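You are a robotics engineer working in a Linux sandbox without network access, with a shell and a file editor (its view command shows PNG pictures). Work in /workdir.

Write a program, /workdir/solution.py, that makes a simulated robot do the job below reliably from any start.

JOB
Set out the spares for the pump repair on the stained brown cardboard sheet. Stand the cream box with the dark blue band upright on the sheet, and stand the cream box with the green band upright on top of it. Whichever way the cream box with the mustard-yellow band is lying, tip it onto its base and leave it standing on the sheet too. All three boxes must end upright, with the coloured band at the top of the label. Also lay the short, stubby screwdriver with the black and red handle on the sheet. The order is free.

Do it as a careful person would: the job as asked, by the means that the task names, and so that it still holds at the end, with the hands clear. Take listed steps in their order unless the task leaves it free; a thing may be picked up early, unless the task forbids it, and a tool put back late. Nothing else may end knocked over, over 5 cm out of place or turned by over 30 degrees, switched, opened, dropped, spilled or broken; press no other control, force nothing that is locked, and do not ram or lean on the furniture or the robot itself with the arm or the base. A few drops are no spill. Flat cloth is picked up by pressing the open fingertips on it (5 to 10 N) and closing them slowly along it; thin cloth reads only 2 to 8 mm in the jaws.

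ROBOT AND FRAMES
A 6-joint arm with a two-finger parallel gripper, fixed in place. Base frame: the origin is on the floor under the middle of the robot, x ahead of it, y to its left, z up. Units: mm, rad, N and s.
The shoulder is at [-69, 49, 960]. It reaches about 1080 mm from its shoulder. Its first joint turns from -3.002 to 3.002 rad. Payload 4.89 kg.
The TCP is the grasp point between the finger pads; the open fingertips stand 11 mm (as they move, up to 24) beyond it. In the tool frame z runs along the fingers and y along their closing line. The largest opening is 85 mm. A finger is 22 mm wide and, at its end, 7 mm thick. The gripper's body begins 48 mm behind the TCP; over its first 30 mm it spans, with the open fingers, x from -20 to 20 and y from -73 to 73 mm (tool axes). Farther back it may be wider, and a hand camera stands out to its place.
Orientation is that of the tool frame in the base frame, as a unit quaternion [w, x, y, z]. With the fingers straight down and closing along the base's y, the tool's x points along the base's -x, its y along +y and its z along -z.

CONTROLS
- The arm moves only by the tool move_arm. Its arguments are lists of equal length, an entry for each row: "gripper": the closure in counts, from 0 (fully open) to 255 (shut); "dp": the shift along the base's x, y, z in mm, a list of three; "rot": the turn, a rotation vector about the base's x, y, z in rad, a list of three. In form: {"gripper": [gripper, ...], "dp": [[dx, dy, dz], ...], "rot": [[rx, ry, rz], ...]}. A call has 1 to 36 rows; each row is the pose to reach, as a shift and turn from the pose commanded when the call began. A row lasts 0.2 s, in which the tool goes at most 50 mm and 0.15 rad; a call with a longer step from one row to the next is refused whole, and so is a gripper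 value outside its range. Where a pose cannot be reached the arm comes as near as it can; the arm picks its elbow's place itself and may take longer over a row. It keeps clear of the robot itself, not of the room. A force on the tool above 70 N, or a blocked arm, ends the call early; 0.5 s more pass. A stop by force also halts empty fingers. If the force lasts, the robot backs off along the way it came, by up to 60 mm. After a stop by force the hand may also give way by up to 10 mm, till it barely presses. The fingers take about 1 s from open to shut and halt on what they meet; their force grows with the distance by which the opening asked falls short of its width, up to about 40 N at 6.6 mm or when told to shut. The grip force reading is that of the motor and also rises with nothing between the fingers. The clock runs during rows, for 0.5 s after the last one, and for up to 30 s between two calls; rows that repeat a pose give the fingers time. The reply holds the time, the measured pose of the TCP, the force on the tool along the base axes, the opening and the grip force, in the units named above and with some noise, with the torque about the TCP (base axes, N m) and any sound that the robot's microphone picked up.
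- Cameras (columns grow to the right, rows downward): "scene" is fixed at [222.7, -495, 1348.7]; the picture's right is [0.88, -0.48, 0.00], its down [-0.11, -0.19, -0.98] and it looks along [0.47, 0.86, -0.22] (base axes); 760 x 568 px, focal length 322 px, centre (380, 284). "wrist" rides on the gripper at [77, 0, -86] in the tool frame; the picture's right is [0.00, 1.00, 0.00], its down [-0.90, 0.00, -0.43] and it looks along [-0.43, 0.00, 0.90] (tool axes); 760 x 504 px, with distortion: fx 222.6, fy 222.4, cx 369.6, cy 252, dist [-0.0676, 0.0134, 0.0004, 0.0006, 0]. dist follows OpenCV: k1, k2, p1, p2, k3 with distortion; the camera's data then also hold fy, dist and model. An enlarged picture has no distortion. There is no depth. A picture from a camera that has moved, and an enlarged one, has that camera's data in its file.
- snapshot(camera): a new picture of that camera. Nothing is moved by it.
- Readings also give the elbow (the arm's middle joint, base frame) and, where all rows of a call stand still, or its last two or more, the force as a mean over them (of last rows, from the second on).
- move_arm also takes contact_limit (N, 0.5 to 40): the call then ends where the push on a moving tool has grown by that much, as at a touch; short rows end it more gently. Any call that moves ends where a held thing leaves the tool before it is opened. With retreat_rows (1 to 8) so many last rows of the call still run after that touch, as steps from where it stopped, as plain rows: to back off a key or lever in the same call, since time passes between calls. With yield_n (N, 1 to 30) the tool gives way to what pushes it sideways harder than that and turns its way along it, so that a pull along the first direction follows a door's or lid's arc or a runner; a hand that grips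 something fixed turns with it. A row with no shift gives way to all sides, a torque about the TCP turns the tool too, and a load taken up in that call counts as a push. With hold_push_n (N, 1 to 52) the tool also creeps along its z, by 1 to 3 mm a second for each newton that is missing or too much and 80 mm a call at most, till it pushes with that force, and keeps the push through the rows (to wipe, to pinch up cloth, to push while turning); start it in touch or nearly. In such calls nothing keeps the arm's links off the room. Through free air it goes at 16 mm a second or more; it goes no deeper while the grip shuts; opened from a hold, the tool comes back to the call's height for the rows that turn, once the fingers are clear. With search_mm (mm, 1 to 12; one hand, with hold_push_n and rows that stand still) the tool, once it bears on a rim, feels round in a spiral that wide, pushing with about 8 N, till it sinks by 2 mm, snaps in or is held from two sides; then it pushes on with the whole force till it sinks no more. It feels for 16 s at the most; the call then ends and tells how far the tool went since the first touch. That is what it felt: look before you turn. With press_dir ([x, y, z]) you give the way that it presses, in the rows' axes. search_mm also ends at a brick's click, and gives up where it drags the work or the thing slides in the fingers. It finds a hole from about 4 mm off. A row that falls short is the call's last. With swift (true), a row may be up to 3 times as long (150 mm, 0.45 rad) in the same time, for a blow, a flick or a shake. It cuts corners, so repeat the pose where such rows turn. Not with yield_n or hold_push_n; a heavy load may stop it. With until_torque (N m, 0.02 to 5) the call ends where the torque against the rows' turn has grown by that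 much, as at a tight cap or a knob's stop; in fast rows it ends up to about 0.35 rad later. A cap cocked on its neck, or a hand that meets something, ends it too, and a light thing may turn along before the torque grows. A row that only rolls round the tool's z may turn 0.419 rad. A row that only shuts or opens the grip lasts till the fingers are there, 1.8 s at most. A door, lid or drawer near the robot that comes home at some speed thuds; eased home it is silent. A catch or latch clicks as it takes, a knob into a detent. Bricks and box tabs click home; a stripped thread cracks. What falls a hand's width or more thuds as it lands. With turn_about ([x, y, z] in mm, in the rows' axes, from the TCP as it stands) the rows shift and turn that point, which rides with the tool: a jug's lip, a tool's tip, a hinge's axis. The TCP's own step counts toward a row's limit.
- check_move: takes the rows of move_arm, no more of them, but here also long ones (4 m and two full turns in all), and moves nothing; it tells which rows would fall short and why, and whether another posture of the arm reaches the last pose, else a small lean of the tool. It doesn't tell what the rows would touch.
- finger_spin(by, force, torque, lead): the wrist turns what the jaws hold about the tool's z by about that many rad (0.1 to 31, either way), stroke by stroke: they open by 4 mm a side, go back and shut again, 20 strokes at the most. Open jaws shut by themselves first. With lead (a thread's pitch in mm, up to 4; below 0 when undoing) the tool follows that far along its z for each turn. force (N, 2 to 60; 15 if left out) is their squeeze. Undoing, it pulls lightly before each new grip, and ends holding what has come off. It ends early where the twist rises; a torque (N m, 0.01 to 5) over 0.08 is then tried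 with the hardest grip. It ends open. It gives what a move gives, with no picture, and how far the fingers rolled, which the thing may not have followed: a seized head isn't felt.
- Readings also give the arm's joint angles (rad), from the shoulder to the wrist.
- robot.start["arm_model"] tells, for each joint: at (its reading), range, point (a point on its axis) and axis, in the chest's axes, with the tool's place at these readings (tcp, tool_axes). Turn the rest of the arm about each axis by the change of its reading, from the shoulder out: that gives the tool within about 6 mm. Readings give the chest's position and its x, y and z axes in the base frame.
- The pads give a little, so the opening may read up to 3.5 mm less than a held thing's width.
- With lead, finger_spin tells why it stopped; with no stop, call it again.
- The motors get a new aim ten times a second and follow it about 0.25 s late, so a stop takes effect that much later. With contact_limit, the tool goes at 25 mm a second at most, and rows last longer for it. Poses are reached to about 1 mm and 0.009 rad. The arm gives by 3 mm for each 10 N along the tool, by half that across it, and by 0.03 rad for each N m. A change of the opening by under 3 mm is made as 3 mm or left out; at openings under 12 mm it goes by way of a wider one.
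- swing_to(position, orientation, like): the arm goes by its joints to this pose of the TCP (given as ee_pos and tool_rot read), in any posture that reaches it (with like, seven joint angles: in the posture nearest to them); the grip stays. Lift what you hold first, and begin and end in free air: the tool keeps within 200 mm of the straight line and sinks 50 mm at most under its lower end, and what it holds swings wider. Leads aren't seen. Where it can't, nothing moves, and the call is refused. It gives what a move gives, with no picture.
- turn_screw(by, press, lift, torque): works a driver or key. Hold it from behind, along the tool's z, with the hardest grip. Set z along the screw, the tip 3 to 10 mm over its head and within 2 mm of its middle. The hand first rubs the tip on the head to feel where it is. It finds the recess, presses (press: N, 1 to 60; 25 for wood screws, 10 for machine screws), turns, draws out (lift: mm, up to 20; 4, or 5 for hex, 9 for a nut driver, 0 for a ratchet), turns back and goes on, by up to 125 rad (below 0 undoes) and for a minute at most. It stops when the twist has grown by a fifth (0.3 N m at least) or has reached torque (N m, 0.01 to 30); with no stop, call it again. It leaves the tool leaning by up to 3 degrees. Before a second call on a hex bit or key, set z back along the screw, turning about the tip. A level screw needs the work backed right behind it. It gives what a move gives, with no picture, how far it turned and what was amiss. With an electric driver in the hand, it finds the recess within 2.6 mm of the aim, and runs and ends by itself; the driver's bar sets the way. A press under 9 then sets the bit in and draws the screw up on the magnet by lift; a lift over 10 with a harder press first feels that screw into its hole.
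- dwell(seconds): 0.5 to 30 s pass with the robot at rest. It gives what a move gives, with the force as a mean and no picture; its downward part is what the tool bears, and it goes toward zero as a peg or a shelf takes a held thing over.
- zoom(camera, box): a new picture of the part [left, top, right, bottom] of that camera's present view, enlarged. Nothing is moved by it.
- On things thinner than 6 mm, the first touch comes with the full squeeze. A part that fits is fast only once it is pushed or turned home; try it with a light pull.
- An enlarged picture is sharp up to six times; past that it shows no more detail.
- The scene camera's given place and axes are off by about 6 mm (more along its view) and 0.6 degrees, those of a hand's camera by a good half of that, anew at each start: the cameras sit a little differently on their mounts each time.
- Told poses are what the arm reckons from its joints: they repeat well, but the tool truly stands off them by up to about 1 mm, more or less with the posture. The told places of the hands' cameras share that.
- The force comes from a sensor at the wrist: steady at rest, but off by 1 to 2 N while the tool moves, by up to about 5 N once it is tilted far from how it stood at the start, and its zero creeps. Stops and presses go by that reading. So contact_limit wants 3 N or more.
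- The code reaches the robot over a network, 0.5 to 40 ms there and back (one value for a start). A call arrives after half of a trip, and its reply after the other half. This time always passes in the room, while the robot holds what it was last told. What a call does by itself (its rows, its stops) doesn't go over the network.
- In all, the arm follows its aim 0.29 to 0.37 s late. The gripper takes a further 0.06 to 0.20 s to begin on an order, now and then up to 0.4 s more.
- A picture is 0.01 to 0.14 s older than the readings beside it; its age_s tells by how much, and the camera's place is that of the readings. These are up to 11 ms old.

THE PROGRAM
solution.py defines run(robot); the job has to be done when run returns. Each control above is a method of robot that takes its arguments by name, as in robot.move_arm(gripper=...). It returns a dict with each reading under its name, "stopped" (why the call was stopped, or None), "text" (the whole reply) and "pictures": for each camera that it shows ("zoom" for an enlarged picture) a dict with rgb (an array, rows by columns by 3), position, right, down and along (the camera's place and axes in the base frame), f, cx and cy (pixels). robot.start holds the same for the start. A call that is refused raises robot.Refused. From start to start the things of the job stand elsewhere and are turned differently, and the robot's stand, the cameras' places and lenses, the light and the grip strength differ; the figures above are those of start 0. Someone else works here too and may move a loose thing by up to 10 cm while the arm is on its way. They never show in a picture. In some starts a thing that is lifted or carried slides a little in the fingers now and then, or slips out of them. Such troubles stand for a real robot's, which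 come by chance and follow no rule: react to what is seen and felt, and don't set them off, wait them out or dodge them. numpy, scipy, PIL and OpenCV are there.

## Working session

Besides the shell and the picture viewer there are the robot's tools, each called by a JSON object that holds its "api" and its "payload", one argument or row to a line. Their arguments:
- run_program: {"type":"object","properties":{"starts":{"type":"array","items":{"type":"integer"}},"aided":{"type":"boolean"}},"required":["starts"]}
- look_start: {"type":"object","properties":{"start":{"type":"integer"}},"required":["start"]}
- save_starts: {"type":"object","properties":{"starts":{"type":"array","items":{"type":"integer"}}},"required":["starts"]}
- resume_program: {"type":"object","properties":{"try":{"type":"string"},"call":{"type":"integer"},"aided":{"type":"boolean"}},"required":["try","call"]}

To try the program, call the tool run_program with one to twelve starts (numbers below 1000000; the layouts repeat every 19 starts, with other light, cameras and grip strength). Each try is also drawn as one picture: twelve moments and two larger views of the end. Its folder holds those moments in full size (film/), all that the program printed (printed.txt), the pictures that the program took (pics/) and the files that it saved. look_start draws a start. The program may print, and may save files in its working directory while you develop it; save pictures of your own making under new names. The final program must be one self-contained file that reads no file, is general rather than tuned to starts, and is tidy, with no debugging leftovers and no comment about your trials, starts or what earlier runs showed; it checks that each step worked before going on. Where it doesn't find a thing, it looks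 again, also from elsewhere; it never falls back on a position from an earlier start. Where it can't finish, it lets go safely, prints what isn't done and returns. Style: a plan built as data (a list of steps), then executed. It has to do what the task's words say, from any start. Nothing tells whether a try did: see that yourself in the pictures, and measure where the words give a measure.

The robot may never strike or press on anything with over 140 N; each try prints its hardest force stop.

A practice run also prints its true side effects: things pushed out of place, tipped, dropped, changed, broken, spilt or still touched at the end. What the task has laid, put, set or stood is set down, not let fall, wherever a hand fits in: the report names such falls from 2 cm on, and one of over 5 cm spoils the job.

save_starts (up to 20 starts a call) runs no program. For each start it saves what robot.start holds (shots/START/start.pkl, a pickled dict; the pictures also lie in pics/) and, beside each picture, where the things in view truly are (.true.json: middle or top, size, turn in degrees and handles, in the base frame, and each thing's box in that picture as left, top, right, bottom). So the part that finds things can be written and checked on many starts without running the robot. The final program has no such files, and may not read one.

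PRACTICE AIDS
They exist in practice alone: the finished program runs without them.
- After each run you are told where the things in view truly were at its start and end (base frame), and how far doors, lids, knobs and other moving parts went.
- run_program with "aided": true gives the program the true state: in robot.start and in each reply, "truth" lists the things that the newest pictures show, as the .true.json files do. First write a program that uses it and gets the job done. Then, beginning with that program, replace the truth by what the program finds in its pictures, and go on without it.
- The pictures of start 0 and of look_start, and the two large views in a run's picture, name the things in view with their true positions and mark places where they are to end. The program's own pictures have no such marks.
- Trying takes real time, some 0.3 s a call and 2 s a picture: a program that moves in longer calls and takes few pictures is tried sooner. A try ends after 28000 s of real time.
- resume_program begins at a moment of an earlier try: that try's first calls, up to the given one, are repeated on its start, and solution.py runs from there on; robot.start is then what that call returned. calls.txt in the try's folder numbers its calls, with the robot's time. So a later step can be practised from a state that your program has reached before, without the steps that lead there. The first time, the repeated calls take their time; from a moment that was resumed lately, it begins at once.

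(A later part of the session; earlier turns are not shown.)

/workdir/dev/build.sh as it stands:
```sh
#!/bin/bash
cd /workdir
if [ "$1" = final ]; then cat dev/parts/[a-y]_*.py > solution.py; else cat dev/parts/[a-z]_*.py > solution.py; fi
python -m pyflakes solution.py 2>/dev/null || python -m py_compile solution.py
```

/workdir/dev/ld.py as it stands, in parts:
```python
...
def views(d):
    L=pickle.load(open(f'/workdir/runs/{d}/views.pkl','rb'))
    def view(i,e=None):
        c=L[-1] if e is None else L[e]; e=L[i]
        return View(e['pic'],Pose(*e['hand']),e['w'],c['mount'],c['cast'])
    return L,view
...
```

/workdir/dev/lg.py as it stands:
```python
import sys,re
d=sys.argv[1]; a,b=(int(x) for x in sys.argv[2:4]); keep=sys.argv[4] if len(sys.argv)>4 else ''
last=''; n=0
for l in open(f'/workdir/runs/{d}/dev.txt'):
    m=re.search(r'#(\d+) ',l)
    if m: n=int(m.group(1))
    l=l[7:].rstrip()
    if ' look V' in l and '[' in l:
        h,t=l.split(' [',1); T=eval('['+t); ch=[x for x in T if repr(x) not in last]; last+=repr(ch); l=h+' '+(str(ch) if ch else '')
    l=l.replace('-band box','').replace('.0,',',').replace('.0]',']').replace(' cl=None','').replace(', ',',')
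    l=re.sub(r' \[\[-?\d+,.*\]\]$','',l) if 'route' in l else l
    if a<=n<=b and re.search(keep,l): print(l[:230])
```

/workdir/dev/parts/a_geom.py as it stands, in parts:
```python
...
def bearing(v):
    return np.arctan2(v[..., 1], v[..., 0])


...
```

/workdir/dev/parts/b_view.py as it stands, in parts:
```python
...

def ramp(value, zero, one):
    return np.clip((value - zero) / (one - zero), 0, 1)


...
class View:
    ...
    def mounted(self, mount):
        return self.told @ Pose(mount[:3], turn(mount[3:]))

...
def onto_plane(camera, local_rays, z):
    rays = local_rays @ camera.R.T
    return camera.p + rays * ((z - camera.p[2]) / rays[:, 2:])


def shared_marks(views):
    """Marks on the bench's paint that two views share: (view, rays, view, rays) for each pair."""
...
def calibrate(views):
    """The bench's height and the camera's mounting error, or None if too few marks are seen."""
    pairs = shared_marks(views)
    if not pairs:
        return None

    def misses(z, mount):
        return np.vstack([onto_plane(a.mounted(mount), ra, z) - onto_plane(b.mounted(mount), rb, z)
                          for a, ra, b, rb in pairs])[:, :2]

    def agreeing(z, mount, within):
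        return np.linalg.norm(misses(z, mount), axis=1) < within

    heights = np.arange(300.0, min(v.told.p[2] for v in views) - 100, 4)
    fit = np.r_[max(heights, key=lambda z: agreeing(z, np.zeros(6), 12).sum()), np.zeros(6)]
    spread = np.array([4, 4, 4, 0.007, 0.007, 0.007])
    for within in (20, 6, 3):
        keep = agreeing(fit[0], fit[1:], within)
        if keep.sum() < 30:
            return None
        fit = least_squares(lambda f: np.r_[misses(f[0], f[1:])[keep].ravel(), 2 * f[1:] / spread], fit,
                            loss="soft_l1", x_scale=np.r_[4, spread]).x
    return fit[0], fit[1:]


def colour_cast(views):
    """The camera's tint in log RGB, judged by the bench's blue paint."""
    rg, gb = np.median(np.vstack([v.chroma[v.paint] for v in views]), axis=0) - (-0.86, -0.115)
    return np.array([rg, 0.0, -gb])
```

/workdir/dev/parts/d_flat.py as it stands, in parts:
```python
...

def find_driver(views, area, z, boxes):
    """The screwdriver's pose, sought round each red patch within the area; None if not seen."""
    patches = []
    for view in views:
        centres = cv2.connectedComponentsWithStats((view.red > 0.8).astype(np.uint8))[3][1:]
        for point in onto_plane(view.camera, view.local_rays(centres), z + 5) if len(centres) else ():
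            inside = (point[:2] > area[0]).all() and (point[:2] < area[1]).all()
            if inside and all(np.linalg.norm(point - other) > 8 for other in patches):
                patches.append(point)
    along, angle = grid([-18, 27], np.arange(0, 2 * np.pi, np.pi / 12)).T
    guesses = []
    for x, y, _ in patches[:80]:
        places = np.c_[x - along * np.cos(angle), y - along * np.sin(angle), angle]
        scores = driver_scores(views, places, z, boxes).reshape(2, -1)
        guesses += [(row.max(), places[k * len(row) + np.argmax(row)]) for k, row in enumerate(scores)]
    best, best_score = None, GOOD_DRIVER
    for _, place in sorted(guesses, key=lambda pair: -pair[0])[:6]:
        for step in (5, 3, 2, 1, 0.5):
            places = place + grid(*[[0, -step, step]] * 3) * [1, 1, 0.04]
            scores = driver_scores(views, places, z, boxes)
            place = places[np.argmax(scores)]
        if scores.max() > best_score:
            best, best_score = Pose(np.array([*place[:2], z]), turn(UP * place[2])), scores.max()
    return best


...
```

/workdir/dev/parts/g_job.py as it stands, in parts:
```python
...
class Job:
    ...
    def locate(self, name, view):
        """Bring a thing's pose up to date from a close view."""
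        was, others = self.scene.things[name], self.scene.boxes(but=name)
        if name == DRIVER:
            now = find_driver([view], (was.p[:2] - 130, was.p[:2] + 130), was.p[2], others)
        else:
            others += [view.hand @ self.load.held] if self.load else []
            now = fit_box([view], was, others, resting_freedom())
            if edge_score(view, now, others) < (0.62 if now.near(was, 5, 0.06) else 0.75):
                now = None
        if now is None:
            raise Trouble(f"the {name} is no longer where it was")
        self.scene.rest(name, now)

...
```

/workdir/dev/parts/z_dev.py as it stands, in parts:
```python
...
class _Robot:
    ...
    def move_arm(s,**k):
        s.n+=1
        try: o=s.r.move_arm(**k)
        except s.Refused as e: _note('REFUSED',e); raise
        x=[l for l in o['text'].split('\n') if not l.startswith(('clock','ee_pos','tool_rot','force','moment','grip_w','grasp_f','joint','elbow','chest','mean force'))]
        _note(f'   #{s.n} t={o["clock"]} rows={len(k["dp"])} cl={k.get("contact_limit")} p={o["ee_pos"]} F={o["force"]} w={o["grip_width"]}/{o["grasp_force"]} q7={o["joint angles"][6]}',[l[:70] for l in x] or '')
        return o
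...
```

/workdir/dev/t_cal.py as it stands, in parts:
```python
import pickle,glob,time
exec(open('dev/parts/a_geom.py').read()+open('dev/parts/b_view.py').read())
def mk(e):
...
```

View /tmp/m.png

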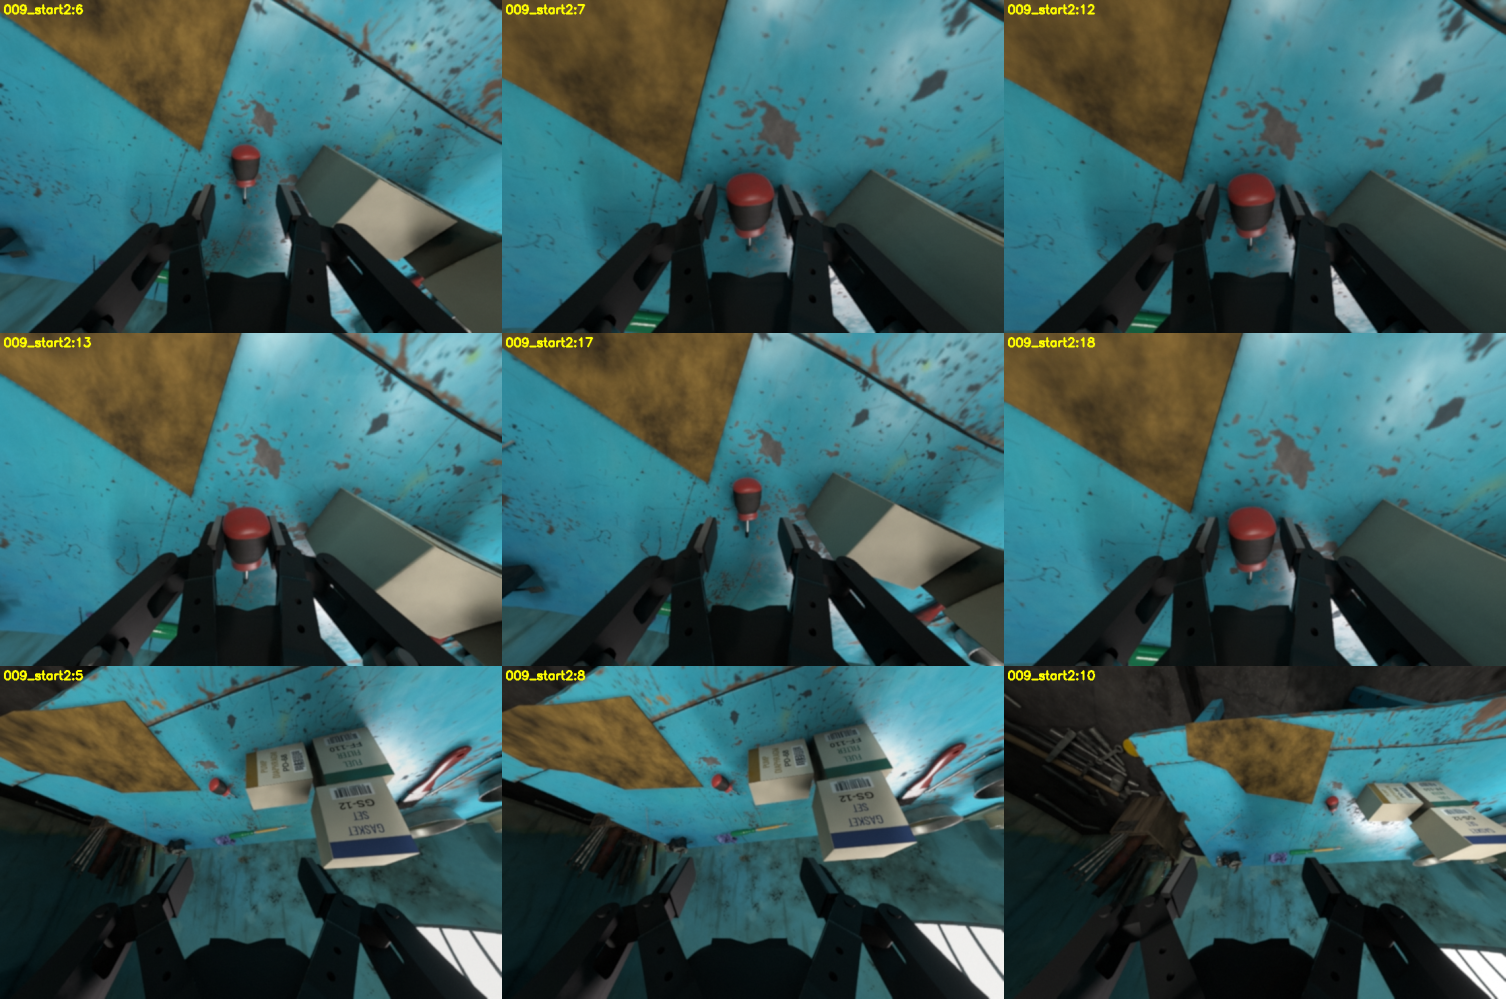

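```bash
cd /workdir && python - <<'EOF'
exec(open('/workdir/dev/edit.py').read()) if False else None
open('/workdir/dev/edit.py','w').write('''
def sub(f,a,b,n=1):
    p='/workdir/dev/parts/'+f; s=open(p).read(); assert s.count(a)>=1,(f,a); open(p,'w').write(s.replace(a,b) if n==0 else s.replace(a,b,n))
def between(f,start,end,new):
    p='/workdir/dev/parts/'+f; s=open(p).read(); i=s.index(start); j=s.index(end,i) if end else len(s); open(p,'w').write(s[:i]+new+s[j:])
''')
exec(open('/workdir/dev/edit.py').read())
sub('d_flat.py','def find_driver(views, area, z, boxes):\n    """The screwdriver\'s pose, sought round each red patch within the area; None if not seen."""','def find_driver(views, area, z, boxes, expected=None):\n    """The screwdriver\'s pose, sought where expected and round each red patch; None if not seen."""')
sub('d_flat.py','    guesses = []\n    for x, y, _ in patches','    guesses = [(1.0, np.r_[expected.p[:2], bearing(expected.R[:, 0])])] if expected else []\n    for x, y, _ in patches')
sub('d_flat.py','for step in (5, 3, 2, 1, 0.5):','for step in (5, 4, 3, 2, 2, 1, 1, 0.5):')
sub('g_job.py','was.p[2], others)','was.p[2], others, was)')
EOF
grep -h calibrate runs/009_start*/dev.txt
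cat > dev/t_cal2.py <<'EOF'
exec(open('/workdir/dev/ld.py').read())
def cal(pairs,views,wdata,px=False):
    def misses(z, mount):
        return np.vstack([onto_plane(a.mounted(mount), ra, z) - onto_plane(b.mounted(mount), rb, z) for a, ra, b, rb in pairs])[:, :2]
    def agreeing(z, mount, within): return np.linalg.norm(misses(z, mount), axis=1) < within
    fit = np.r_[max(np.arange(700.,820,4), key=lambda z: agreeing(z, np.zeros(6), 12).sum()), np.zeros(6)]
    spread = np.array([3, 3, 3, 0.006, 0.006, 0.006])
    sc=np.concatenate([ (np.linalg.norm(onto_plane(a.told,ra,fit[0])-a.told.p,axis=1)**2*np.abs(ra[:,2])**2/(a.told.p[2]-fit[0])+np.linalg.norm(onto_plane(b.told,rb,fit[0])-b.told.p,axis=1)**2*np.abs(rb[:,2])**2/(b.told.p[2]-fit[0]))/1000 for a,ra,b,rb in pairs])[:,None] if px else 1
    for within in (20, 6, 3):
        keep = np.linalg.norm(misses(fit[0],fit[1:])/sc,axis=1)<within
        w=min(1,np.sqrt(wdata/keep.sum()))
        fit = least_squares(lambda f: np.r_[(misses(f[0], f[1:])/sc)[keep].ravel(), f[1:] / spread/w], fit,loss="soft_l1" , x_scale=np.r_[4, spread]).x if not px else least_squares(lambda f: np.r_[(lambda m:(m/(1+m*m)**.25).ravel())((misses(f[0], f[1:])/sc)[keep]), f[1:] / spread/w], fit, x_scale=np.r_[4, spread]).x
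    return fit,keep.sum()
for d in sys.argv[1:]:
    L,view=views(d)
    k=[i for i,e in enumerate(L) if e['hand'][0][2]>1190 and i<8]; n=max(k)+1
    for idx in (range(n),range(n+3)):
        V=[view(i) for i in idx]; P=shared_marks(V)
        print(d,len(V),[len(p[1]) for p in P])
        for wd,px in ((1e9,0),(1e9,1),(200,1),(50,1)):
            f,m=cal(P,V,wd,px); print('   ',wd,px,m,np.round(f[:4],1),np.round(f[4:]*1000,1))
EOF
python dev/t_cal2.py 009_start1 009_start2 009_start3
```

```text
   0.9  = calibrate [760.73, [2.329, -0.769, -0.072, 0.002, 0.001, 0.007]]
   7.4  = calibrate [762.73, [1.753, 0.526, -2.419, 0.002, -0.001, 0.007]]
   0.9  = calibrate [762.62, [-2.747, 3.085, 0.733, -0.0, 0.002, -0.004]]
   2.4  = calibrate [747.80, [-1.038, -4.921, 13.731, -0.002, 0.002, -0.005]]
   8.5  = calibrate [759.21, [-1.738, 0.272, 4.695, -0.001, 0.001, -0.004]]
   0.9  = calibrate [760.21, [-0.08, 0.612, 0.993, 0.003, -0.002, 0.003]]
   7.1  = calibrate [759.45, [-0.53, 1.171, 1.258, 0.001, -0.001, 0.001]]
009_start1 2 [192]
    1000000000.0 0 139 [760.9   1.8  -1.4  -0.9] [-0.3  1.2  7.3]
    1000000000.0 1 138 [ 7.603e+02  2.300e+00 -9.000e-01 -6.000e-01] [-0.3  1.5  6.7]
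    200 1 138 [ 7.603e+02  2.300e+00 -9.000e-01 -6.000e-01] [-0.3  1.5  6.7]
    50 1 138 [ 7.596e+02  2.300e+00 -3.000e-01 -2.000e-01] [-0.2  1.5  6.7]
009_start1 5 [192, 229, 114, 257, 194, 159, 122, 213, 205, 109]
    1000000000.0 0 1396 [764.6   2.5   1.1  -4.1] [ 1.2 -0.3  7.3]
    1000000000.0 1 1365 [764.    2.8   1.   -3.7] [ 1.6 -0.8  7.2]
    200 1 1365 [763.5   2.7   0.8  -3.2] [ 1.7 -0.8  7.2]
    50 1 1365 [ 7.625e+02  2.500e+00  4.000e-01 -2.400e+00] [ 1.9 -0.7  7.2]
009_start2 3 [375, 179, 399]
    1000000000.0 0 833 [ 874.5    0.9 -162.5  -46.7] [-2.7  0.5 -7.8]
    1000000000.0 1 817 [ 7.679e+02 -5.600e+00 -1.160e+01  3.000e-01] [-2.1 -3.3  2.4]
    200 1 815 [ 7.66e+02 -2.90e+00 -3.00e+00  1.00e-01] [-2.  -0.2 -2.1]
    50 1 815 [765.6  -2.   -0.8   0. ] [-1.7  0.6 -3.4]
009_start2 6 [375, 179, 65, 64, 82, 399, 139, 74, 90, 177, 70, 76, 128, 66, 43]
    1000000000.0 0 1285 [ 7.588e+02 -1.900e+00 -7.000e-01  4.600e+00] [-2.4  1.4 -3.9]
    1000000000.0 1 1259 [ 7.588e+02 -1.800e+00 -5.000e-01  4.700e+00] [-2.2  1.2 -3.9]
    200 1 1259 [ 7.589e+02 -1.800e+00 -4.000e-01  4.600e+00] [-2.1  1.2 -3.9]
    50 1 1261 [ 7.591e+02 -1.700e+00 -2.000e-01  4.400e+00] [-2.   1.2 -3.9]
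009_start3 2 [213]
    1000000000.0 0 153 [ 7.636e+02  1.000e-01 -1.900e+00 -1.300e+00] [1.2 0.6 1.5]
    1000000000.0 1 151 [ 7.623e+02  2.000e-01 -1.100e+00 -8.000e-01] [0.3 0.6 1.3]
    200 1 151 [ 7.623e+02  2.000e-01 -1.100e+00 -8.000e-01] [0.3 0.6 1.3]
    50 1 151 [ 7.613e+02  3.000e-01 -4.000e-01 -3.000e-01] [0.3 0.7 1.3]
009_start3 5 [213, 159, 62, 128, 287, 80, 120, 102, 124, 85]
    1000000000.0 0 846 [ 7.592e+02 -7.000e-01  1.000e-01  8.000e-01] [-0.7  0.3  2. ]
    1000000000.0 1 853 [ 7.589e+02 -6.000e-01 -2.000e-01  1.000e+00] [-0.7  0.1  2.1]
    200 1 852 [ 7.589e+02 -5.000e-01 -2.000e-01  1.000e+00] [-0.7  0.1  2. ]
    50 1 851 [ 7.59e+02 -4.00e-01 -1.00e-01  9.00e-01] [-0.6  0.   1.9]
```

```bash
cd /workdir && python - <<'EOF'
exec(open('/workdir/dev/edit.py').read())
between('b_view.py','    heights = np.arange(300.0','def colour_cast','''    def residuals(fit, keep):
        miss = misses(fit[0], fit[1:])[keep].ravel()
        return np.r_[miss / (1 + miss ** 2) ** 0.25 * np.sqrt(50 / keep.sum()), fit[1:] / MOUNT_SPREAD]

    heights = np.arange(300.0, min(v.told.p[2] for v in views) - 100, 4)
    fit = np.r_[max(heights, key=lambda z: agreeing(z, np.zeros(6), 12).sum()), np.zeros(6)]
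    for within in (20, 6, 3):
        keep = agreeing(fit[0], fit[1:], within)
        if keep.sum() < 30:
            return None
        fit = least_squares(residuals, fit, x_scale=np.r_[3, MOUNT_SPREAD], args=(keep,)).x
    return fit[0], fit[1:]


''')
sub('b_view.py','def ramp(','''MOUNT_SPREAD = np.array([3, 3, 3, 0.006, 0.006, 0.006])     # how far the camera may sit off its place


def ramp(''')
EOF
dev/build.sh
```

```text
(no output)
```

{"api": "run_program", "payload": {
  "starts": [2,4,5,6,7,8],
  "aided": true
}}

```text
start 2: the program ran to its end; ended at 257 s after 133 calls; force stops 0; side effects: none; picture: runs/010_start2/film.png
truly, at the start (base frame, mm): gasket set box middle [414.0, 576.0, 925.0], turned -45.0 degrees; oily cardboard sheet middle [681.0, 176.0, 764.0], turned -45.0 degrees; fuel filter box middle [403.0, 587.0, 815.0], turned -45.0 degrees; pump diaphragm box middle [485.0, 505.0, 805.0], turned -47.0 degrees; stubby screwdriver middle [609.0, 445.0, 776.0], turned 68.0 degrees
truly, at the end (base frame, mm): gasket set box middle [660.0, 111.0, 821.0], turned -60.0 degrees; oily cardboard sheet middle [681.0, 176.0, 764.0], turned -45.0 degrees; fuel filter box middle [660.0, 110.0, 931.0], turned -60.0 degrees; pump diaphragm box middle [589.0, 222.0, 820.0], turned -60.0 degrees
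truly, parts that move: oily pump priming lever turns from 0 (shut) to 16 (open) degrees: -0 at the start, -0 to -0 on the way, -0 at the end; oily pump rocker arm turns from 0 (shut) to 13 (open) degrees: -0 at the start, -0 to -0 on the way, -0 at the end
Looking again: the stubby screwdriver is not between the fingers.
Looking again: the arm stopped short: stopped in row 8: the held thing left the tool; the commanded pose is now the measured one.
All the spares are set out.

start 4: the program ran to its end; ended at 204 s after 102 calls; force stops 0; side effects: none; picture: runs/010_start4/film.png
truly, at the start (base frame, mm): gasket set box middle [414.0, 576.0, 925.0], turned -45.0 degrees; oily cardboard sheet middle [681.0, 176.0, 764.0], turned -45.0 degrees; fuel filter box middle [403.0, 587.0, 815.0], turned -45.0 degrees; pump diaphragm box middle [485.0, 505.0, 805.0], turned -47.0 degrees; stubby screwdriver middle [671.0, 630.0, 776.0], turned -89.0 degrees
truly, at the end (base frame, mm): gasket set box middle [660.0, 111.0, 821.0], turned -60.0 degrees; oily cardboard sheet middle [681.0, 176.0, 764.0], turned -45.0 degrees; fuel filter box middle [660.0, 111.0, 931.0], turned -60.0 degrees; pump diaphragm box middle [588.0, 223.0, 820.0], turned -60.0 degrees; stubby screwdriver middle [686.0, 221.0, 782.0], turned 121.0 degrees
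truly, parts that move: oily pump rocker arm turns from 0 (shut) to 13 (open) degrees: -0 at the start, -0 to -0 on the way, -0 at the end; oily pump priming lever turns from 0 (shut) to 16 (open) degrees: -0 at the start, -0 to -0 on the way, -0 at the end
All the spares are set out.

start 5: the program ran to its end; ended at 232 s after 117 calls; force stops 0; side effects: none; picture: runs/010_start5/film.png
truly, at the start (base frame, mm): gasket set box middle [414.0, 717.0, 925.0], turned -45.0 degrees; oily cardboard sheet middle [681.0, 318.0, 764.0], turned -45.0 degrees; fuel filter box middle [403.0, 728.0, 815.0], turned -45.0 degrees; pump diaphragm box middle [485.0, 646.0, 805.0], turned -47.0 degrees; stubby screwdriver middle [797.0, 514.0, 776.0], turned -3.0 degrees
truly, at the end (base frame, mm): gasket set box middle [661.0, 250.0, 821.0], turned -60.0 degrees; oily cardboard sheet middle [681.0, 318.0, 764.0], turned -45.0 degrees; fuel filter box middle [661.0, 249.0, 931.0], turned -60.0 degrees; pump diaphragm box middle [587.0, 364.0, 820.0], turned -60.0 degrees
truly, parts that move: oily pump rocker arm turns from 0 (shut) to 13 (open) degrees: -0 at the start, -0 to -0 on the way, -0 at the end
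Looking again: the stubby screwdriver does not keep still.
All the spares are set out.

start 6: the program ran to its end; ended at 647 s after 322 calls; force stops 0; side effects: spare broken; picture: runs/010_start6/film.png
truly, at the start (base frame, mm): gasket set box middle [308.0, 540.0, 925.0], turned -45.0 degrees; oily cardboard sheet middle [575.0, 141.0, 764.0], turned -45.0 degrees; fuel filter box middle [297.0, 552.0, 815.0], turned -45.0 degrees; pump diaphragm box middle [379.0, 469.0, 805.0], turned -47.0 degrees; stubby screwdriver middle [597.0, 490.0, 776.0], turned -111.0 degrees
truly, at the end (base frame, mm): gasket set box middle [574.0, 55.0, 822.0], turned -75.0 degrees; oily cardboard sheet middle [609.0, 111.0, 764.0], turned -57.0 degrees; fuel filter box middle [573.0, 56.0, 932.0], turned -75.0 degrees; pump diaphragm box middle [534.0, 187.0, 820.0], turned -71.0 degrees
truly, parts that move: oily pump rocker arm turns from 0 (shut) to 13 (open) degrees: -0 at the start, -0 to -0 on the way, -0 at the end; oily pump priming lever turns from 0 (shut) to 16 (open) degrees: -0 at the start, -0 to -0 on the way, -0 at the end
Looking again: the arm stopped short: stopped in row 3: the held thing left the tool; the commanded pose is now the measured one.
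Looking again: the arm stopped short: stopped in row 3: the held thing left the tool; the commanded pose is now the measured one.
Looking again: the yellow-band box is no longer where it was.
Looking again: the yellow-band box does not come to rest in its place.
Looking again: the arm stopped short: stopped in row 3: the held thing left the tool; the commanded pose is now the measured one.
Looking again: the blue-band box is no longer where it was.
Looking again: the fingers did not close on the yellow-band box.
All the spares are set out.

start 7: the program ran to its end; ended at 205 s after 104 calls; force stops 0; side effects: none; picture: runs/010_start7/film.png
truly, at the start (base frame, mm): gasket set box middle [379.0, 611.0, 925.0], turned -45.0 degrees; oily cardboard sheet middle [645.0, 212.0, 764.0], turned -45.0 degrees; fuel filter box middle [367.0, 622.0, 815.0], turned -45.0 degrees; pump diaphragm box middle [450.0, 540.0, 805.0], turned -47.0 degrees; stubby screwdriver middle [826.0, 445.0, 776.0], turned -173.0 degrees
truly, at the end (base frame, mm): gasket set box middle [641.0, 145.0, 822.0], turned -88.0 degrees; oily cardboard sheet middle [646.0, 212.0, 764.0], turned -45.0 degrees; fuel filter box middle [642.0, 145.0, 932.0], turned -89.0 degrees; pump diaphragm box middle [608.0, 293.0, 820.0], turned -64.0 degrees; stubby screwdriver middle [545.0, 238.0, 781.0], turned 118.0 degrees
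truly, parts that move: oily pump rocker arm turns from 0 (shut) to 13 (open) degrees: -0 at the start, -0 to -0 on the way, -0 at the end; oily pump priming lever turns from 0 (shut) to 16 (open) degrees: -0 at the start, -0 to -0 on the way, -0 at the end
All the spares are set out.

start 8: the program ran to its end; ended at 269 s after 129 calls; force stops 0; side effects: none; picture: runs/010_start8/film.png
truly, at the start (base frame, mm): gasket set box middle [449.0, 611.0, 925.0], turned -45.0 degrees; oily cardboard sheet middle [716.0, 212.0, 764.0], turned -45.0 degrees; fuel filter box middle [438.0, 622.0, 815.0], turned -45.0 degrees; pump diaphragm box middle [521.0, 540.0, 805.0], turned -47.0 degrees; stubby screwdriver middle [875.0, 471.0, 776.0], turned 144.0 degrees
truly, at the end (base frame, mm): gasket set box middle [689.0, 151.0, 821.0], turned -60.0 degrees; oily cardboard sheet middle [716.0, 212.0, 764.0], turned -45.0 degrees; fuel filter box middle [690.0, 150.0, 931.0], turned -60.0 degrees; pump diaphragm box middle [627.0, 266.0, 820.0], turned -59.0 degrees
truly, parts that move: oily pump rocker arm turns from 0 (shut) to 13 (open) degrees: -0 at the start, -0 to -0 on the way, -0 at the end; oily pump priming lever turns from 0 (shut) to 16 (open) degrees: -0 at the start, -0 to -0 on the way, -0 at the end
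Looking again: the stubby screwdriver does not keep still.
All the spares are set out.
```

```bash
cd /workdir && python dev/lg.py 010_start6 0 500 '#.*t=|> (adv|free|set|let)|locate|held|choose|look V.*\[|track' | grep -v 'w=85' | cut -c1-190 | head -170
```

```text
   #2 look V0 [('gasket',[308,540,925],-45,0),('oily c',[575,141,764],-45,1),('fuel f',[297,552,815],-45,0),('pump d',[379,469,805],-47,90),('stubby',[597,490,776],-111,0)]
 = track_sheet ([0,0,0] x[1,0,0] z[0,0,1])
 = track_sheet ([0,0,0] x[1,0,0] z[0,0,1])
 = track_sheet ([-0,0.1,0] x[1,-0,0] z[0,0,1])
 = track_sheet ([0,0,0] x[1,0,0] z[0,0,1])
> advance [stubby screwdriver,cardboard sheet]
 = choose_grip [([-0,0,8] x[1,0,0] z[0,0,-1]),([589.9,160,779.5] x[-0.5,0.87,0] z[0,0,1])]
   #38 t=110.3 rows=19 p=[605.5,514.7,857.8] F=[-0.4,-0.1,0] w=52.4/0.1 q7=-0.628
   #40 t=111.5 rows=2 p=[604.7,512.5,837.1] F=[-0.6,-0.3,0.2] w=52.4/0.0 q7=-0.63
   #41 t=114.4 rows=11 cl=5 p=[606.5,513.5,782.6] F=[-0.6,0.3,0.7] w=52.4/0.0 q7=-0.641
   #43 t=116.4 rows=3 p=[606.4,513.5,782.8] F=[-0.2,0,0.6] w=35.6/33.5 q7=-0.641
   #44 t=117.9 rows=4 p=[606.2,513.6,820] F=[-0.1,0.2,-0.9] w=35.6/33.2 q7=-0.639
> set_down [cardboard sheet,([1630,1260,16.5] x[-0.5,0.87,0] z[0,0,1])]
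   #45 look V20 [('stubby',[597,490,814],-111,0)]
   #46 t=123.0 rows=16 p=[596.7,288.7,826.5] F=[-0.6,0,-0.7] w=35.6/32.6 q7=0.494
   #47 look V21 [('stubby',[572,295,821],167,0)]
 = track_sheet ([-0,0,0] x[1,-0,0] z[0,0,1])
   #48 t=127.0 rows=11 p=[589.8,159.6,826.2] F=[-0.3,0.3,-0.8] w=35.6/33.3 q7=1.089
   #49 look V22 [('stubby',[577,182,820],120,0)]
 = track_sheet ([0,0,0] x[1,0,0] z[0,0,1])
   #50 t=128.0 rows=1 p=[590,159.9,819.5] F=[-0.6,-0.2,-0.6] w=35.6/32.8 q7=1.094
   #51 t=131.1 rows=15 cl=4 p=[589.9,160.5,788.6] F=[-0.4,0.2,1.1] w=35.6/33.1 q7=1.096 ['stopped in row 13: the force on the tool changed by as much as was ask']
   #52 look V23 [('stubby',[577,183,783],119,1)]
> let_go []
   #53 t=132.8 rows=3 p=[590,160.5,788.7] F=[-0.3,-0.2,0.4] w=51.7/0.2 q7=1.096
   #54 t=134.7 rows=6 p=[590.5,160.4,863.2] F=[-0.6,-0.1,0] w=51.7/0.0 q7=1.096
   #56 look V24 [('stubby',[577,183,782],120,1)]
 = track_sheet ([-0,0,0] x[1,0,0] z[0,0,1])
> advance [blue,cardboard sheet]
 = choose_grip [([-0,0,22] x[-1,0,-0] z[0,0,-1]),([549.9,80,818] x[0.5,-0.87,0] z[0,0,1])]
 = locate blue [-1.2,0.2,-0] -0.007 score 0.99
 = locate blue [0.1,0.2,0] 0.000 score 0.98
   #66 t=158.3 rows=3 p=[306.6,539.2,947.9] F=[-0.9,-1,8.3] w=68.7/22.2 q7=1.696
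   #67 t=159.7 rows=4 p=[306.8,538.6,982.7] F=[0,-0.1,-0.7] w=69.2/22.8 q7=1.695
> set_down [cardboard sheet,([1590,1180,55] x[0.5,-0.87,0] z[0,0,1])]
   #68 look V29 [('gasket',[307,539,959],-45,0),('fuel f',[296,551,815],-45,0)]
 = held [-0.7,-0.7,28.4] was [-0,-0,22] turned [-0,0.003,-0.001] score 0.97 box at [306.7,537.9,954.3]
   #69 t=166.1 rows=20 p=[446.9,156.8,885.3] F=[-0.1,0,-0.6] w=68.7/21.0 q7=1.051
   #70 look V30 [('gasket',[447,157,861],-57,1)]
 = held [-0.8,-1.2,30.3] was [-0.7,-0.7,28.4] turned [-0,0.008,-0.002] score 0.98 box at [446.2,155.3,855]
 = track_sheet ([-2.4,4.9,0] x[1,0,0] z[0,0,1])
   #71 t=170.2 rows=9 p=[550.3,81.3,886.8] F=[-0.5,0.1,-0.3] w=68.7/20.8 q7=0.944
   #72 look V31 [('gasket',[551,81,862],-60,1)]
 = held [-0.8,-1.1,29.9] was [-0.8,-1.2,30.3] turned [0.001,0.001,-0.001] score 0.98 box at [550,79.8,856.9]
 = track_sheet ([0,0,0] x[1,0,0] z[0,0,1])
   #73 t=171.2 rows=1 p=[550.1,81.1,878.8] F=[-0.5,-0.3,-0.3] w=68.5/20.1 q7=0.944
   #74 t=174.5 rows=15 cl=4 p=[550.3,81.6,846.1] F=[0.1,0.2,0.8] w=68.5/19.3 q7=0.953 ['stopped in row 14: the force on the tool changed by as much as was ask']
   #75 look V32 [('gasket',[551,82,822],-61,1)]
 = held [-0.5,-1.1,31.6] was [-0.8,-1.1,29.9] turned [-0,-0.008,0] score 0.96 box at [549.8,80.4,814.5]
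> let_go []
   #79 look V33 [('gasket',[551,82,821],-61,1)]
 = track_sheet ([0,0,0] x[1,0,0] z[0,0,1])
> advance [yellow,cardboard sheet]
 = choose_grip [([-26.7,0,26.7] x[-0.71,0,-0.71] z[0.71,0,-0.71]),([489.9,190,818] x[0.5,-0.87,0] z[0,0,1])]
 = locate yellow [-2.4,2.3,0] -0.003 score 0.96
 = locate yellow [-0.1,0,-0] -0.003 score 1.00
   #89 t=203.3 rows=3 p=[395.1,450,829.7] F=[0.2,-0.4,0.5] w=64.8/0.1 q7=1.075 ['heard: crack','stopped in row 3: the held thing left the tool; the commanded pose is ']
> free_hand []
> let_go []
   #90 t=205.0 rows=5 p=[431.3,411,882.8] F=[0.3,0.4,0.3] w=64.8/0.1 q7=0.965
   #91 t=210.1 rows=19 p=[295.7,401.3,1015.8] F=[0.4,0.9,-0.7] w=84.8/0.1 q7=1.005
   #92 look V38 [('pump d',[375,472,805],-138,90)]
   #93 t=213.9 rows=12 p=[516.5,272.3,1157.4] F=[-0.1,0,-0.1] w=84.8/0.0 q7=-0.262
   #95 t=216.7 rows=7 p=[581.6,107.7,1158.8] F=[-0.1,0,0.1] w=84.8/0.1 q7=-0.628
 = track_sheet ([0,0,0] x[1,0,0] z[0,0,1])
> advance [yellow,cardboard sheet]
 = choose_grip [([-26.7,0,26.7] x[0.71,0,0.71] z[0.71,0,-0.71]),([489.9,190,818] x[0.5,-0.87,0] z[0,0,1])]
   #97 t=224.2 rows=21 p=[431.5,414.6,883] F=[0.4,0.1,1] w=84.8/0.1 q7=-2.171
 = locate yellow [-0.8,2.8,-0] -0.006 score 0.74
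   #99 t=225.4 rows=2 p=[421.3,427,868.8] F=[0.6,0.1,1.1] w=84.8/0.0 q7=-2.128
   #100 t=228.5 rows=12 cl=5 p=[395.6,456.7,829.6] F=[0.5,-0.2,0.7] w=84.8/0.1 q7=-2.051
 = locate yellow [0.2,0.7,-0] -0.004 score 0.72
   #102 t=230.2 rows=3 p=[395.6,456.7,829.6] F=[0.5,-0.1,0.9] w=64.8/0.2 q7=-2.051
   #103 t=231.7 rows=3 p=[394.9,456.4,829.1] F=[0.6,-0.2,1.3] w=66.8/1.0 q7=-2.051 ['stopped in row 3: the held thing left the tool; the commanded pose is ']
> free_hand []
> let_go []
   #104 t=233.6 rows=6 p=[430.7,416.8,881.8] F=[0.5,0.1,0.3] w=62.4/1.4 q7=-2.161
   #106 look V43 [('pump d',[416,435,805],-139,90)]
 = track_sheet ([0,0,0] x[1,0,0] z[0,0,1])
> advance [yellow,cardboard sheet]
 = choose_grip [([-26.7,0,26.7] x[0.71,0,0.71] z[0.71,0,-0.71]),([489.9,190,818] x[0.5,-0.87,0] z[0,0,1])]
 = locate yellow [1.4,-1.2,0] 0.004 score 0.58
> free_hand []
> let_go []
 = track_sheet ([-0,0.1,0] x[1,-0,0] z[0,0,1])
> advance [yellow,cardboard sheet]
 = choose_grip [([-26.7,0,26.7] x[-0.71,0,-0.71] z[0.71,0,-0.71]),([489.9,190,818] x[0.5,-0.87,0] z[0,0,1])]
 = locate yellow [-2.2,2.3,0] 0.015 score 0.69
 = locate yellow [-0.4,-0.1,-0] -0.001 score 0.72
   #125 t=282.7 rows=3 p=[427.4,413.3,829.3] F=[0.7,0,0.7] w=65.2/0.1 q7=1.007
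   #126 t=284.0 rows=3 p=[427.5,413.2,829.6] F=[0.3,-0.3,1.5] w=62.4/6.2 q7=1.007
   #127 t=285.4 rows=4 p=[427.3,413.4,867.3] F=[0.5,-0.2,-0.4] w=62.4/5.5 q7=1.009
> set_down [cardboard sheet,([1530,1290,55] x[0.5,-0.87,0] z[0,0,1])]
   #128 look V52 [('pump d',[408,436,843],-59,90)]
 = held [2.8,-0.5,58.6] was [0,-0,37.7] turned [-0.001,0.06,-0.001] score 0.67 box at [398.7,445.8,827.7]
 = track_sheet None
   #129 t=291.5 rows=19 p=[469.5,226.5,897] F=[-1,1.3,-1.2] w=62.4/6.3 q7=1.686
   #130 look V53 [('pump d',[483,204,869],-60,3)]
 = held [2.5,-0.4,58.4] was [2.8,-0.5,58.6] turned [-0,-0.056,0.001] score 0.80 box at [490.1,190.2,856.1]
 = track_sheet ([-2.6,7.6,0] x[1,-0,0] z[0,0,1])
   #131 t=292.8 rows=1 p=[470.6,224.9,893] F=[-1.1,1.2,-1] w=62.4/5.4 q7=1.655
   #132 t=296.4 rows=15 cl=4 p=[470.4,224.8,849.3] F=[-0.7,1.8,0.8] w=62.0/5.5 q7=1.663
   #133 look V54 [('pump d',[484,203,820],-61,1)]
 = held [2,-0,59.2] was [2.5,-0.4,58.4] turned [-0,0.021,0.003] score 0.92 box at [490.5,189.4,806.2]
   #134 t=298.0 rows=4 p=[469.9,224.4,886.8] F=[-0.9,1.2,-1.5] w=62.4/5.4 q7=1.662
   #135 look V55 [('pump d',[483,203,858],-61,1)]
 = held [1.9,0.1,60] was [2,-0,59.2] turned [-0,0.008,0.002] score 0.91 box at [490.5,188.8,843]
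 = track_sheet ([-0.2,1.2,0] x[1,0.01,0] z[0,0,1])
   #136 t=299.0 rows=1 p=[468.9,226.8,898.4] F=[-1,1.1,-1.2] w=62.4/5.2 q7=1.677
   #137 look V56 [('pump d',[482,204,870],-60,3)]
 = held [2.2,0.1,61.1] was [1.9,0.1,60] turned [-0,0.001,0.001] score 0.87 box at [490.5,189.3,855.2]
 = track_sheet ([-0.2,1.4,0] x[1,0.01,0] z[0,0,1])
   #138 t=300.0 rows=1 p=[468,227.6,893.2] F=[-1,1.4,-1.3] w=62.4/4.6 q7=1.682
   #139 t=303.7 rows=15 cl=4 p=[468.8,227.4,849.6] F=[-1.1,1.1,-0.4] w=62.4/5.3 q7=1.663
   #140 look V57 [('pump d',[482,205,821],-60,2)]
 = held [2.4,0.1,58.7] was [2.2,0.1,61.1] turned [-0.001,-0.09,0.001] score 0.95 box at [489.5,192.1,807.5]
   #141 t=305.2 rows=4 p=[468.5,227.1,887.2] F=[-0.9,1.1,-1.5] w=62.0/4.8 q7=1.662
   #142 look V58 [('pump d',[482,205,859],-60,2)]
 = held [2.1,0.1,58.5] was [2.4,0.1,58.7] turned [-0.001,0.048,0.001] score 0.91 box at [489.2,191.7,845.4]
 = track_sheet ([-5.2,14.4,0] x[1,-0.02,0] z[0,0,1])
   #143 t=306.3 rows=1 p=[470,224,899.5] F=[-1,1.5,-1.3] w=62.0/4.5 q7=1.642
   #144 look V59 [('pump d',[483,202,870],-60,1)]
 = held [2.2,-0.3,56.7] was [2.1,0.1,58.5] turned [-0.001,-0.009,-0] score 0.95 box at [488.7,190.5,857.7]
 = track_sheet ([-0.9,2.5,0] x[1,0.01,0] z[0,0,1])
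   #145 t=307.3 rows=1 p=[471.5,223.8,892] F=[-0.8,1.6,-1.2] w=62.0/5.0 q7=1.634
   #146 t=311.4 rows=15 cl=4 p=[471.7,222.9,848.7] F=[-0.7,1.3,0] w=62.0/4.5 q7=1.627 ['stopped in row 15: the force on the tool changed by as much as was ask']
   #147 look V60 [('pump d',[484,201,820],-60,1)]
 = held [0.9,-0.4,59.3] was [2.2,-0.3,56.7] turned [-0,0.015,-0.001] score 0.99 box at [491.4,187.6,805.3]
   #148 t=312.9 rows=4 p=[471.7,222.8,887] F=[-0.8,1,-1.4] w=62.0/4.0 q7=1.627
> set_down [None,([412.5,431.2,803] x[-0,0,-1] z[0.64,-0.77,-0])]
   #149 look V61 [('pump d',[484,201,858],-60,1)]
 = held [1.2,-0.7,60.2] was [0.9,-0.4,59.3] turned [-0.001,0.022,-0.001] score 0.91 box at [491.4,187,842.7]
   #150 t=318.9 rows=19 p=[440.5,398.4,883.6] F=[0.5,0.2,0.1] w=62.0/4.5 q7=1.0
   #151 look V62 [('pump d',[423,421,858],-43,87)]
 = held [1.8,-0.9,60.9] was [1.2,-0.7,60.2] turned [-0.001,-0.053,0] score 0.79 box at [411.9,431.2,840.9]
   #152 t=319.9 rows=1 p=[443,397.2,874.9] F=[0.5,0.5,0.3] w=62.0/4.5 q7=0.942
   #153 t=323.6 rows=15 cl=4 p=[442.4,396.6,831.7] F=[0.7,0.5,0.4] w=62.0/3.8 q7=0.951
   #154 look V63 [('pump d',[424,419,807],-26,90)]
 = held [1.8,-1.3,61.1] was [1.8,-0.9,60.9] turned [-0.001,-0.001,-0.001] score 0.77 box at [411.9,430.4,790.9]
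   #155 t=325.2 rows=4 p=[442,396.3,869.4] F=[0.4,0.3,-0.6] w=62.0/4.1 q7=0.953
   #156 look V64 [('pump d',[423,419,845],-27,89)]
 = held [1.9,-1,61] was [1.8,-1.3,61.1] turned [0,-0.005,0.001] score 0.79 box at [411.8,430.3,828.8]
   #157 t=326.4 rows=1 p=[442.8,397.3,881.5] F=[0.4,0.1,-0.2] w=62.0/4.0 q7=0.941
   #158 look V65 [('pump d',[424,420,857],84,90)]
 = held [1.6,-1.1,61] was [1.9,-1,61] turned [-0,0.001,-0] score 0.77 box at [412.3,431.7,841.3]
   #159 t=327.4 rows=1 p=[443.9,397.3,874.5] F=[0.4,0.2,-0.3] w=62.0/4.7 q7=0.935
   #160 t=331.1 rows=15 cl=4 p=[442.7,396.9,831.6] F=[0.3,0.4,0.4] w=62.0/4.9 q7=0.944
   #161 look V66 [('pump d',[424,420,807],70,90)]
 = held [1.9,-1.3,60.9] was [1.6,-1.1,61] turned [-0.001,0.002,-0.001] score 0.77 box at [412,431,791.4]
   #162 t=332.7 rows=4 p=[442.5,396.8,869.6] F=[0.7,0.1,-0.1] w=62.0/4.4 q7=0.946
   #163 look V67 [('pump d',[424,420,845],57,90)]
 = held [2,-1.2,61] was [1.9,-1.3,60.9] turned [0,-0.003,0.001] score 0.77 box at [411.9,431.1,829.4]
   #164 t=333.7 rows=1 p=[443.5,396.7,880.8] F=[0.3,0.3,-0.3] w=62.0/4.5 q7=0.944
   #165 look V68 [('pump d',[424,420,856],57,90)]
 = held [2.1,-0.9,61] was [2,-1.2,61] turned [0,-0.001,0.001] score 0.79 box at [413,431.2,840.7]
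   #166 t=334.8 rows=1 p=[443.5,395.9,875.5] F=[0.4,0.5,0.1] w=62.0/4.2 q7=0.942
   #167 t=338.4 rows=15 cl=4 p=[442.8,397,830.4] F=[0.3,0.2,0.2] w=62.0/4.2 q7=0.937
   #168 look V69 [('pump d',[424,420,806],84,90)]
 = held [2.2,-1.2,60.9] was [2.1,-0.9,61] turned [-0,0,-0.001] score 0.77 box at [412,431.6,790.7]
   #169 t=340.1 rows=4 p=[442.7,397.2,869] F=[0.3,0.7,-0.6] w=62.0/4.2 q7=0.93
> free_hand []
   #170 t=343.1 rows=28 cl=4 p=[442,397.5,828.4] F=[0.5,0.7,0.2] w=62.0/3.9 q7=0.93 ['stopped in row 12: the force on the tool changed by as much as was ask']
> let_go []
   #174 look V70 [('pump d',[424,419,805],-140,90)]
 = track_sheet ([-0,0.1,0] x[1,-0,0] z[0,0,1])
> advance [yellow,cardboard sheet]
 = choose_grip [([-26.7,0,26.7] x[-0.71,0,-0.71] z[0.71,0,-0.71]),([489.9,190,818] x[0.5,-0.87,0] z[0,0,1])]
 = locate yellow [-2.5,2.2,0] 0.012 score 0.71
 = locate yellow [-0.2,-0.2,-0] 0.002 score 0.72
   #186 t=375.4 rows=3 p=[434.6,396,829.9] F=[0.7,0.2,0.3] w=65.2/0.0 q7=0.983
```

View /workdir/runs/010_start6/film.png

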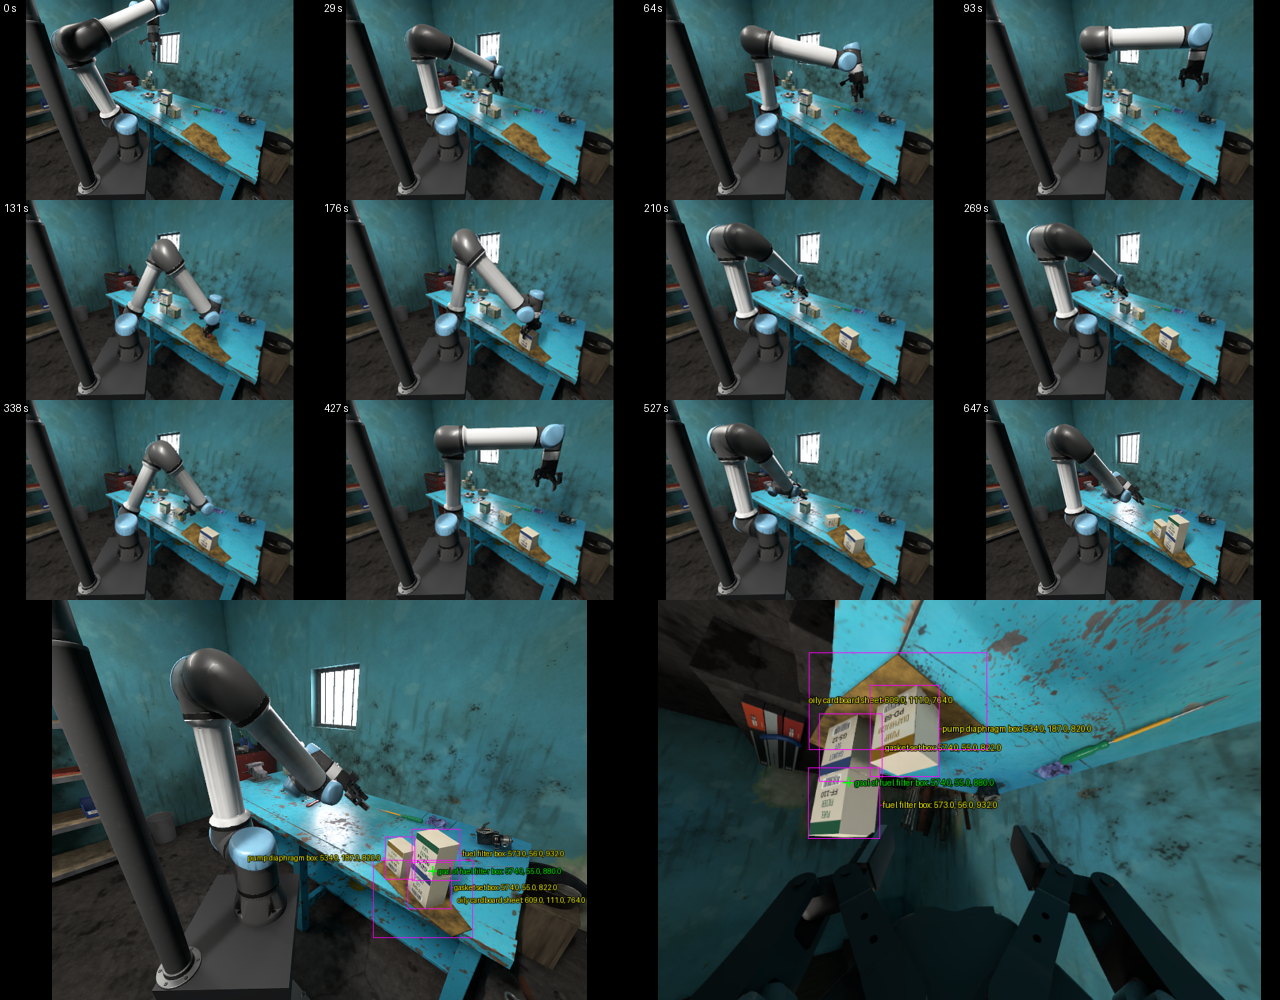

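```bash
cd /workdir && for r in runs/006_start0 runs/009* runs/010*; do echo $r $(grep -A12 "> take" $r/dev.txt >/dev/null; awk '/> take/{n=$4} /rows=3 cl=None/ && !/w=(8[0-9]|5[0-9])/ {match($0,/w=[0-9.]+\/[0-9.]+/); printf "%s:%s ", substr(n,2,2), substr($0,RSTART+2,RLENGTH-2)}' $r/dev.txt); done; grep -n "gripper\|def grip\|counts\|close" runs/005_start1/solution.py | head -30; grep -h -i "grip\|w=" runs/005_start1/printed.txt | head -20
```

```text
runs/006_start0 st:34.7/39.3 st:35.7/39.2 bl:68.7/22.9 bl:68.0/15.5 ye:68.3/17.1 gr:68.3/18.8 gr:68.7/20.6 gr:68.3/21.0
runs/009_start1 st:35.5/18.9 bl:68.9/16.0 ye:68.4/15.5 ye:68.4/17.5 gr:68.4/15.0
runs/009_start2 st:35.3/15.5 bl:70.1/18.6 ye:68.8/12.1 gr:69.8/22.3
runs/009_start3 st:35.5/11.5 bl:69.6/10.0 ye:68.9/8.6 ye:68.4/14.0 gr:71.3/12.3
runs/010_start2 st:35.6/15.5 bl:69.8/16.7 ye:68.5/13.1 gr:69.8/15.0 gr:69.1/14.4
runs/010_start4 st:35.6/16.8 bl:68.8/15.2 ye:68.8/12.8 gr:69.6/15.9
runs/010_start5 st:35.2/21.3 bl:69.2/16.6 ye:68.3/13.4 gr:69.5/19.8
runs/010_start6 st:35.6/33.5 bl:68.7/22.2 ye:64.8/0.1 ye:64.8/0.2 ye:66.8/1.0 ye:65.2/0.1 ye:62.4/6.2 ye:65.2/0.0 ye:69.6/0.8 gr:69.2/32.4 st:36.8/38.8 ye:65.2/0.2 ye:62.4/1.1 ye:65.9/6.1 ye:64.8/17.3 gr:69.2/22.9
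runs/010_start7 st:35.7/12.2 bl:68.8/10.8 ye:68.8/9.2 gr:69.2/11.1
runs/010_start8 st:34.1/25.6 bl:68.8/25.0 ye:67.6/16.3 gr:69.2/26.1
21:            o=s.r.move_arm(gripper=[int(s.g)]*m,dp=[(d*(i+1)/n).tolist() for i in range(m)],rot=[(w*(i+1)/n).tolist() for i in range(m)],**kw)
```

```bash
cd /workdir && python dev/lg.py 010_start6 86 89 | cut -c1-150;  python dev/lg.py 010_start7 0 200 'rows=3 cl=None|rows=3 p|take' | cut -c1-150; cat > solution.py <<'EOF'
def run(robot):
    def g(w,n=3):
        c=int(round(255*(1-w/85.3)))
        o=robot.move_arm(gripper=[c]*n,dp=[[0,0,0]]*n,rot=[[0,0,0]]*n)
        return '%s(%d)->%s/%s%s'%(w,c,o['grip_width'],o['grasp_force'],' CRACK' if 'crack' in o['text'] else '')
    for w in (71,70,69,68.3,67.6,67,66.3,65.6):
        a=g(76); b=g(w); c=g(w)
        print(a,b,c)
EOF
```

```text
   #86 t=197.7 rows=2 p=[420.8,420.9,868.8] F=[0.4,-0.4,0.6] w=85.3/0.0 q7=1.0
   #87 t=200.8 rows=12 cl=5 p=[394.8,449.7,829.7] F=[0.6,0.1,0.7] w=85.3/0.0 q7=1.082
   #88 look V37 
 = locate yellow [-0.1,0,-0] -0.003 score 1.00
   #89 t=203.3 rows=3 p=[395.1,450,829.7] F=[0.2,-0.4,0.5] w=64.8/0.1 q7=1.075 ['heard: crack','stopped in row 3: the held thing left the tool; the co
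> free_hand []
> let_go []
> take [stubby screwdriver,[<220 poses>,<arr>]]
   #16 t=43.6 rows=3 p=[851.1,448.8,787.2] F=[0.1,0.6,0.8] w=35.7/12.2 q7=0.236
   #26 t=58.9 rows=3 p=[556.9,215.9,792.4] F=[-0.3,0.2,0.7] w=52.1/0.1 q7=1.311
> take [blue,[<220 poses>,<arr>]]
   #39 t=86.7 rows=3 p=[379,611.1,949.4] F=[-0.9,0,4.6] w=68.8/10.8 q7=-1.464
   #49 t=104.7 rows=3 p=[641.4,144.8,848.1] F=[0,0.1,0.3] w=85.1/0.1 q7=-1.592
> take [yellow,[<220 poses>,<arr>]]
   #62 t=130.3 rows=3 p=[469.8,520.4,832.9] F=[-0.2,0.1,-1.7] w=68.8/9.2 q7=1.152
   #74 t=147.9 rows=3 p=[595.6,318.3,849.3] F=[-0.4,1.6,1.4] w=84.7/0.0 q7=1.752
> take [green,[<2 poses>,[0,30]]]
   #87 t=174.9 rows=3 p=[366.8,623.2,840.3] F=[0.6,1,2.6] w=69.2/11.1 q7=-1.438
   #97 t=193.2 rows=3 p=[641.8,145.6,957.4] F=[-0.2,0.4,-0.1] w=84.7/0.0 q7=-1.569
```

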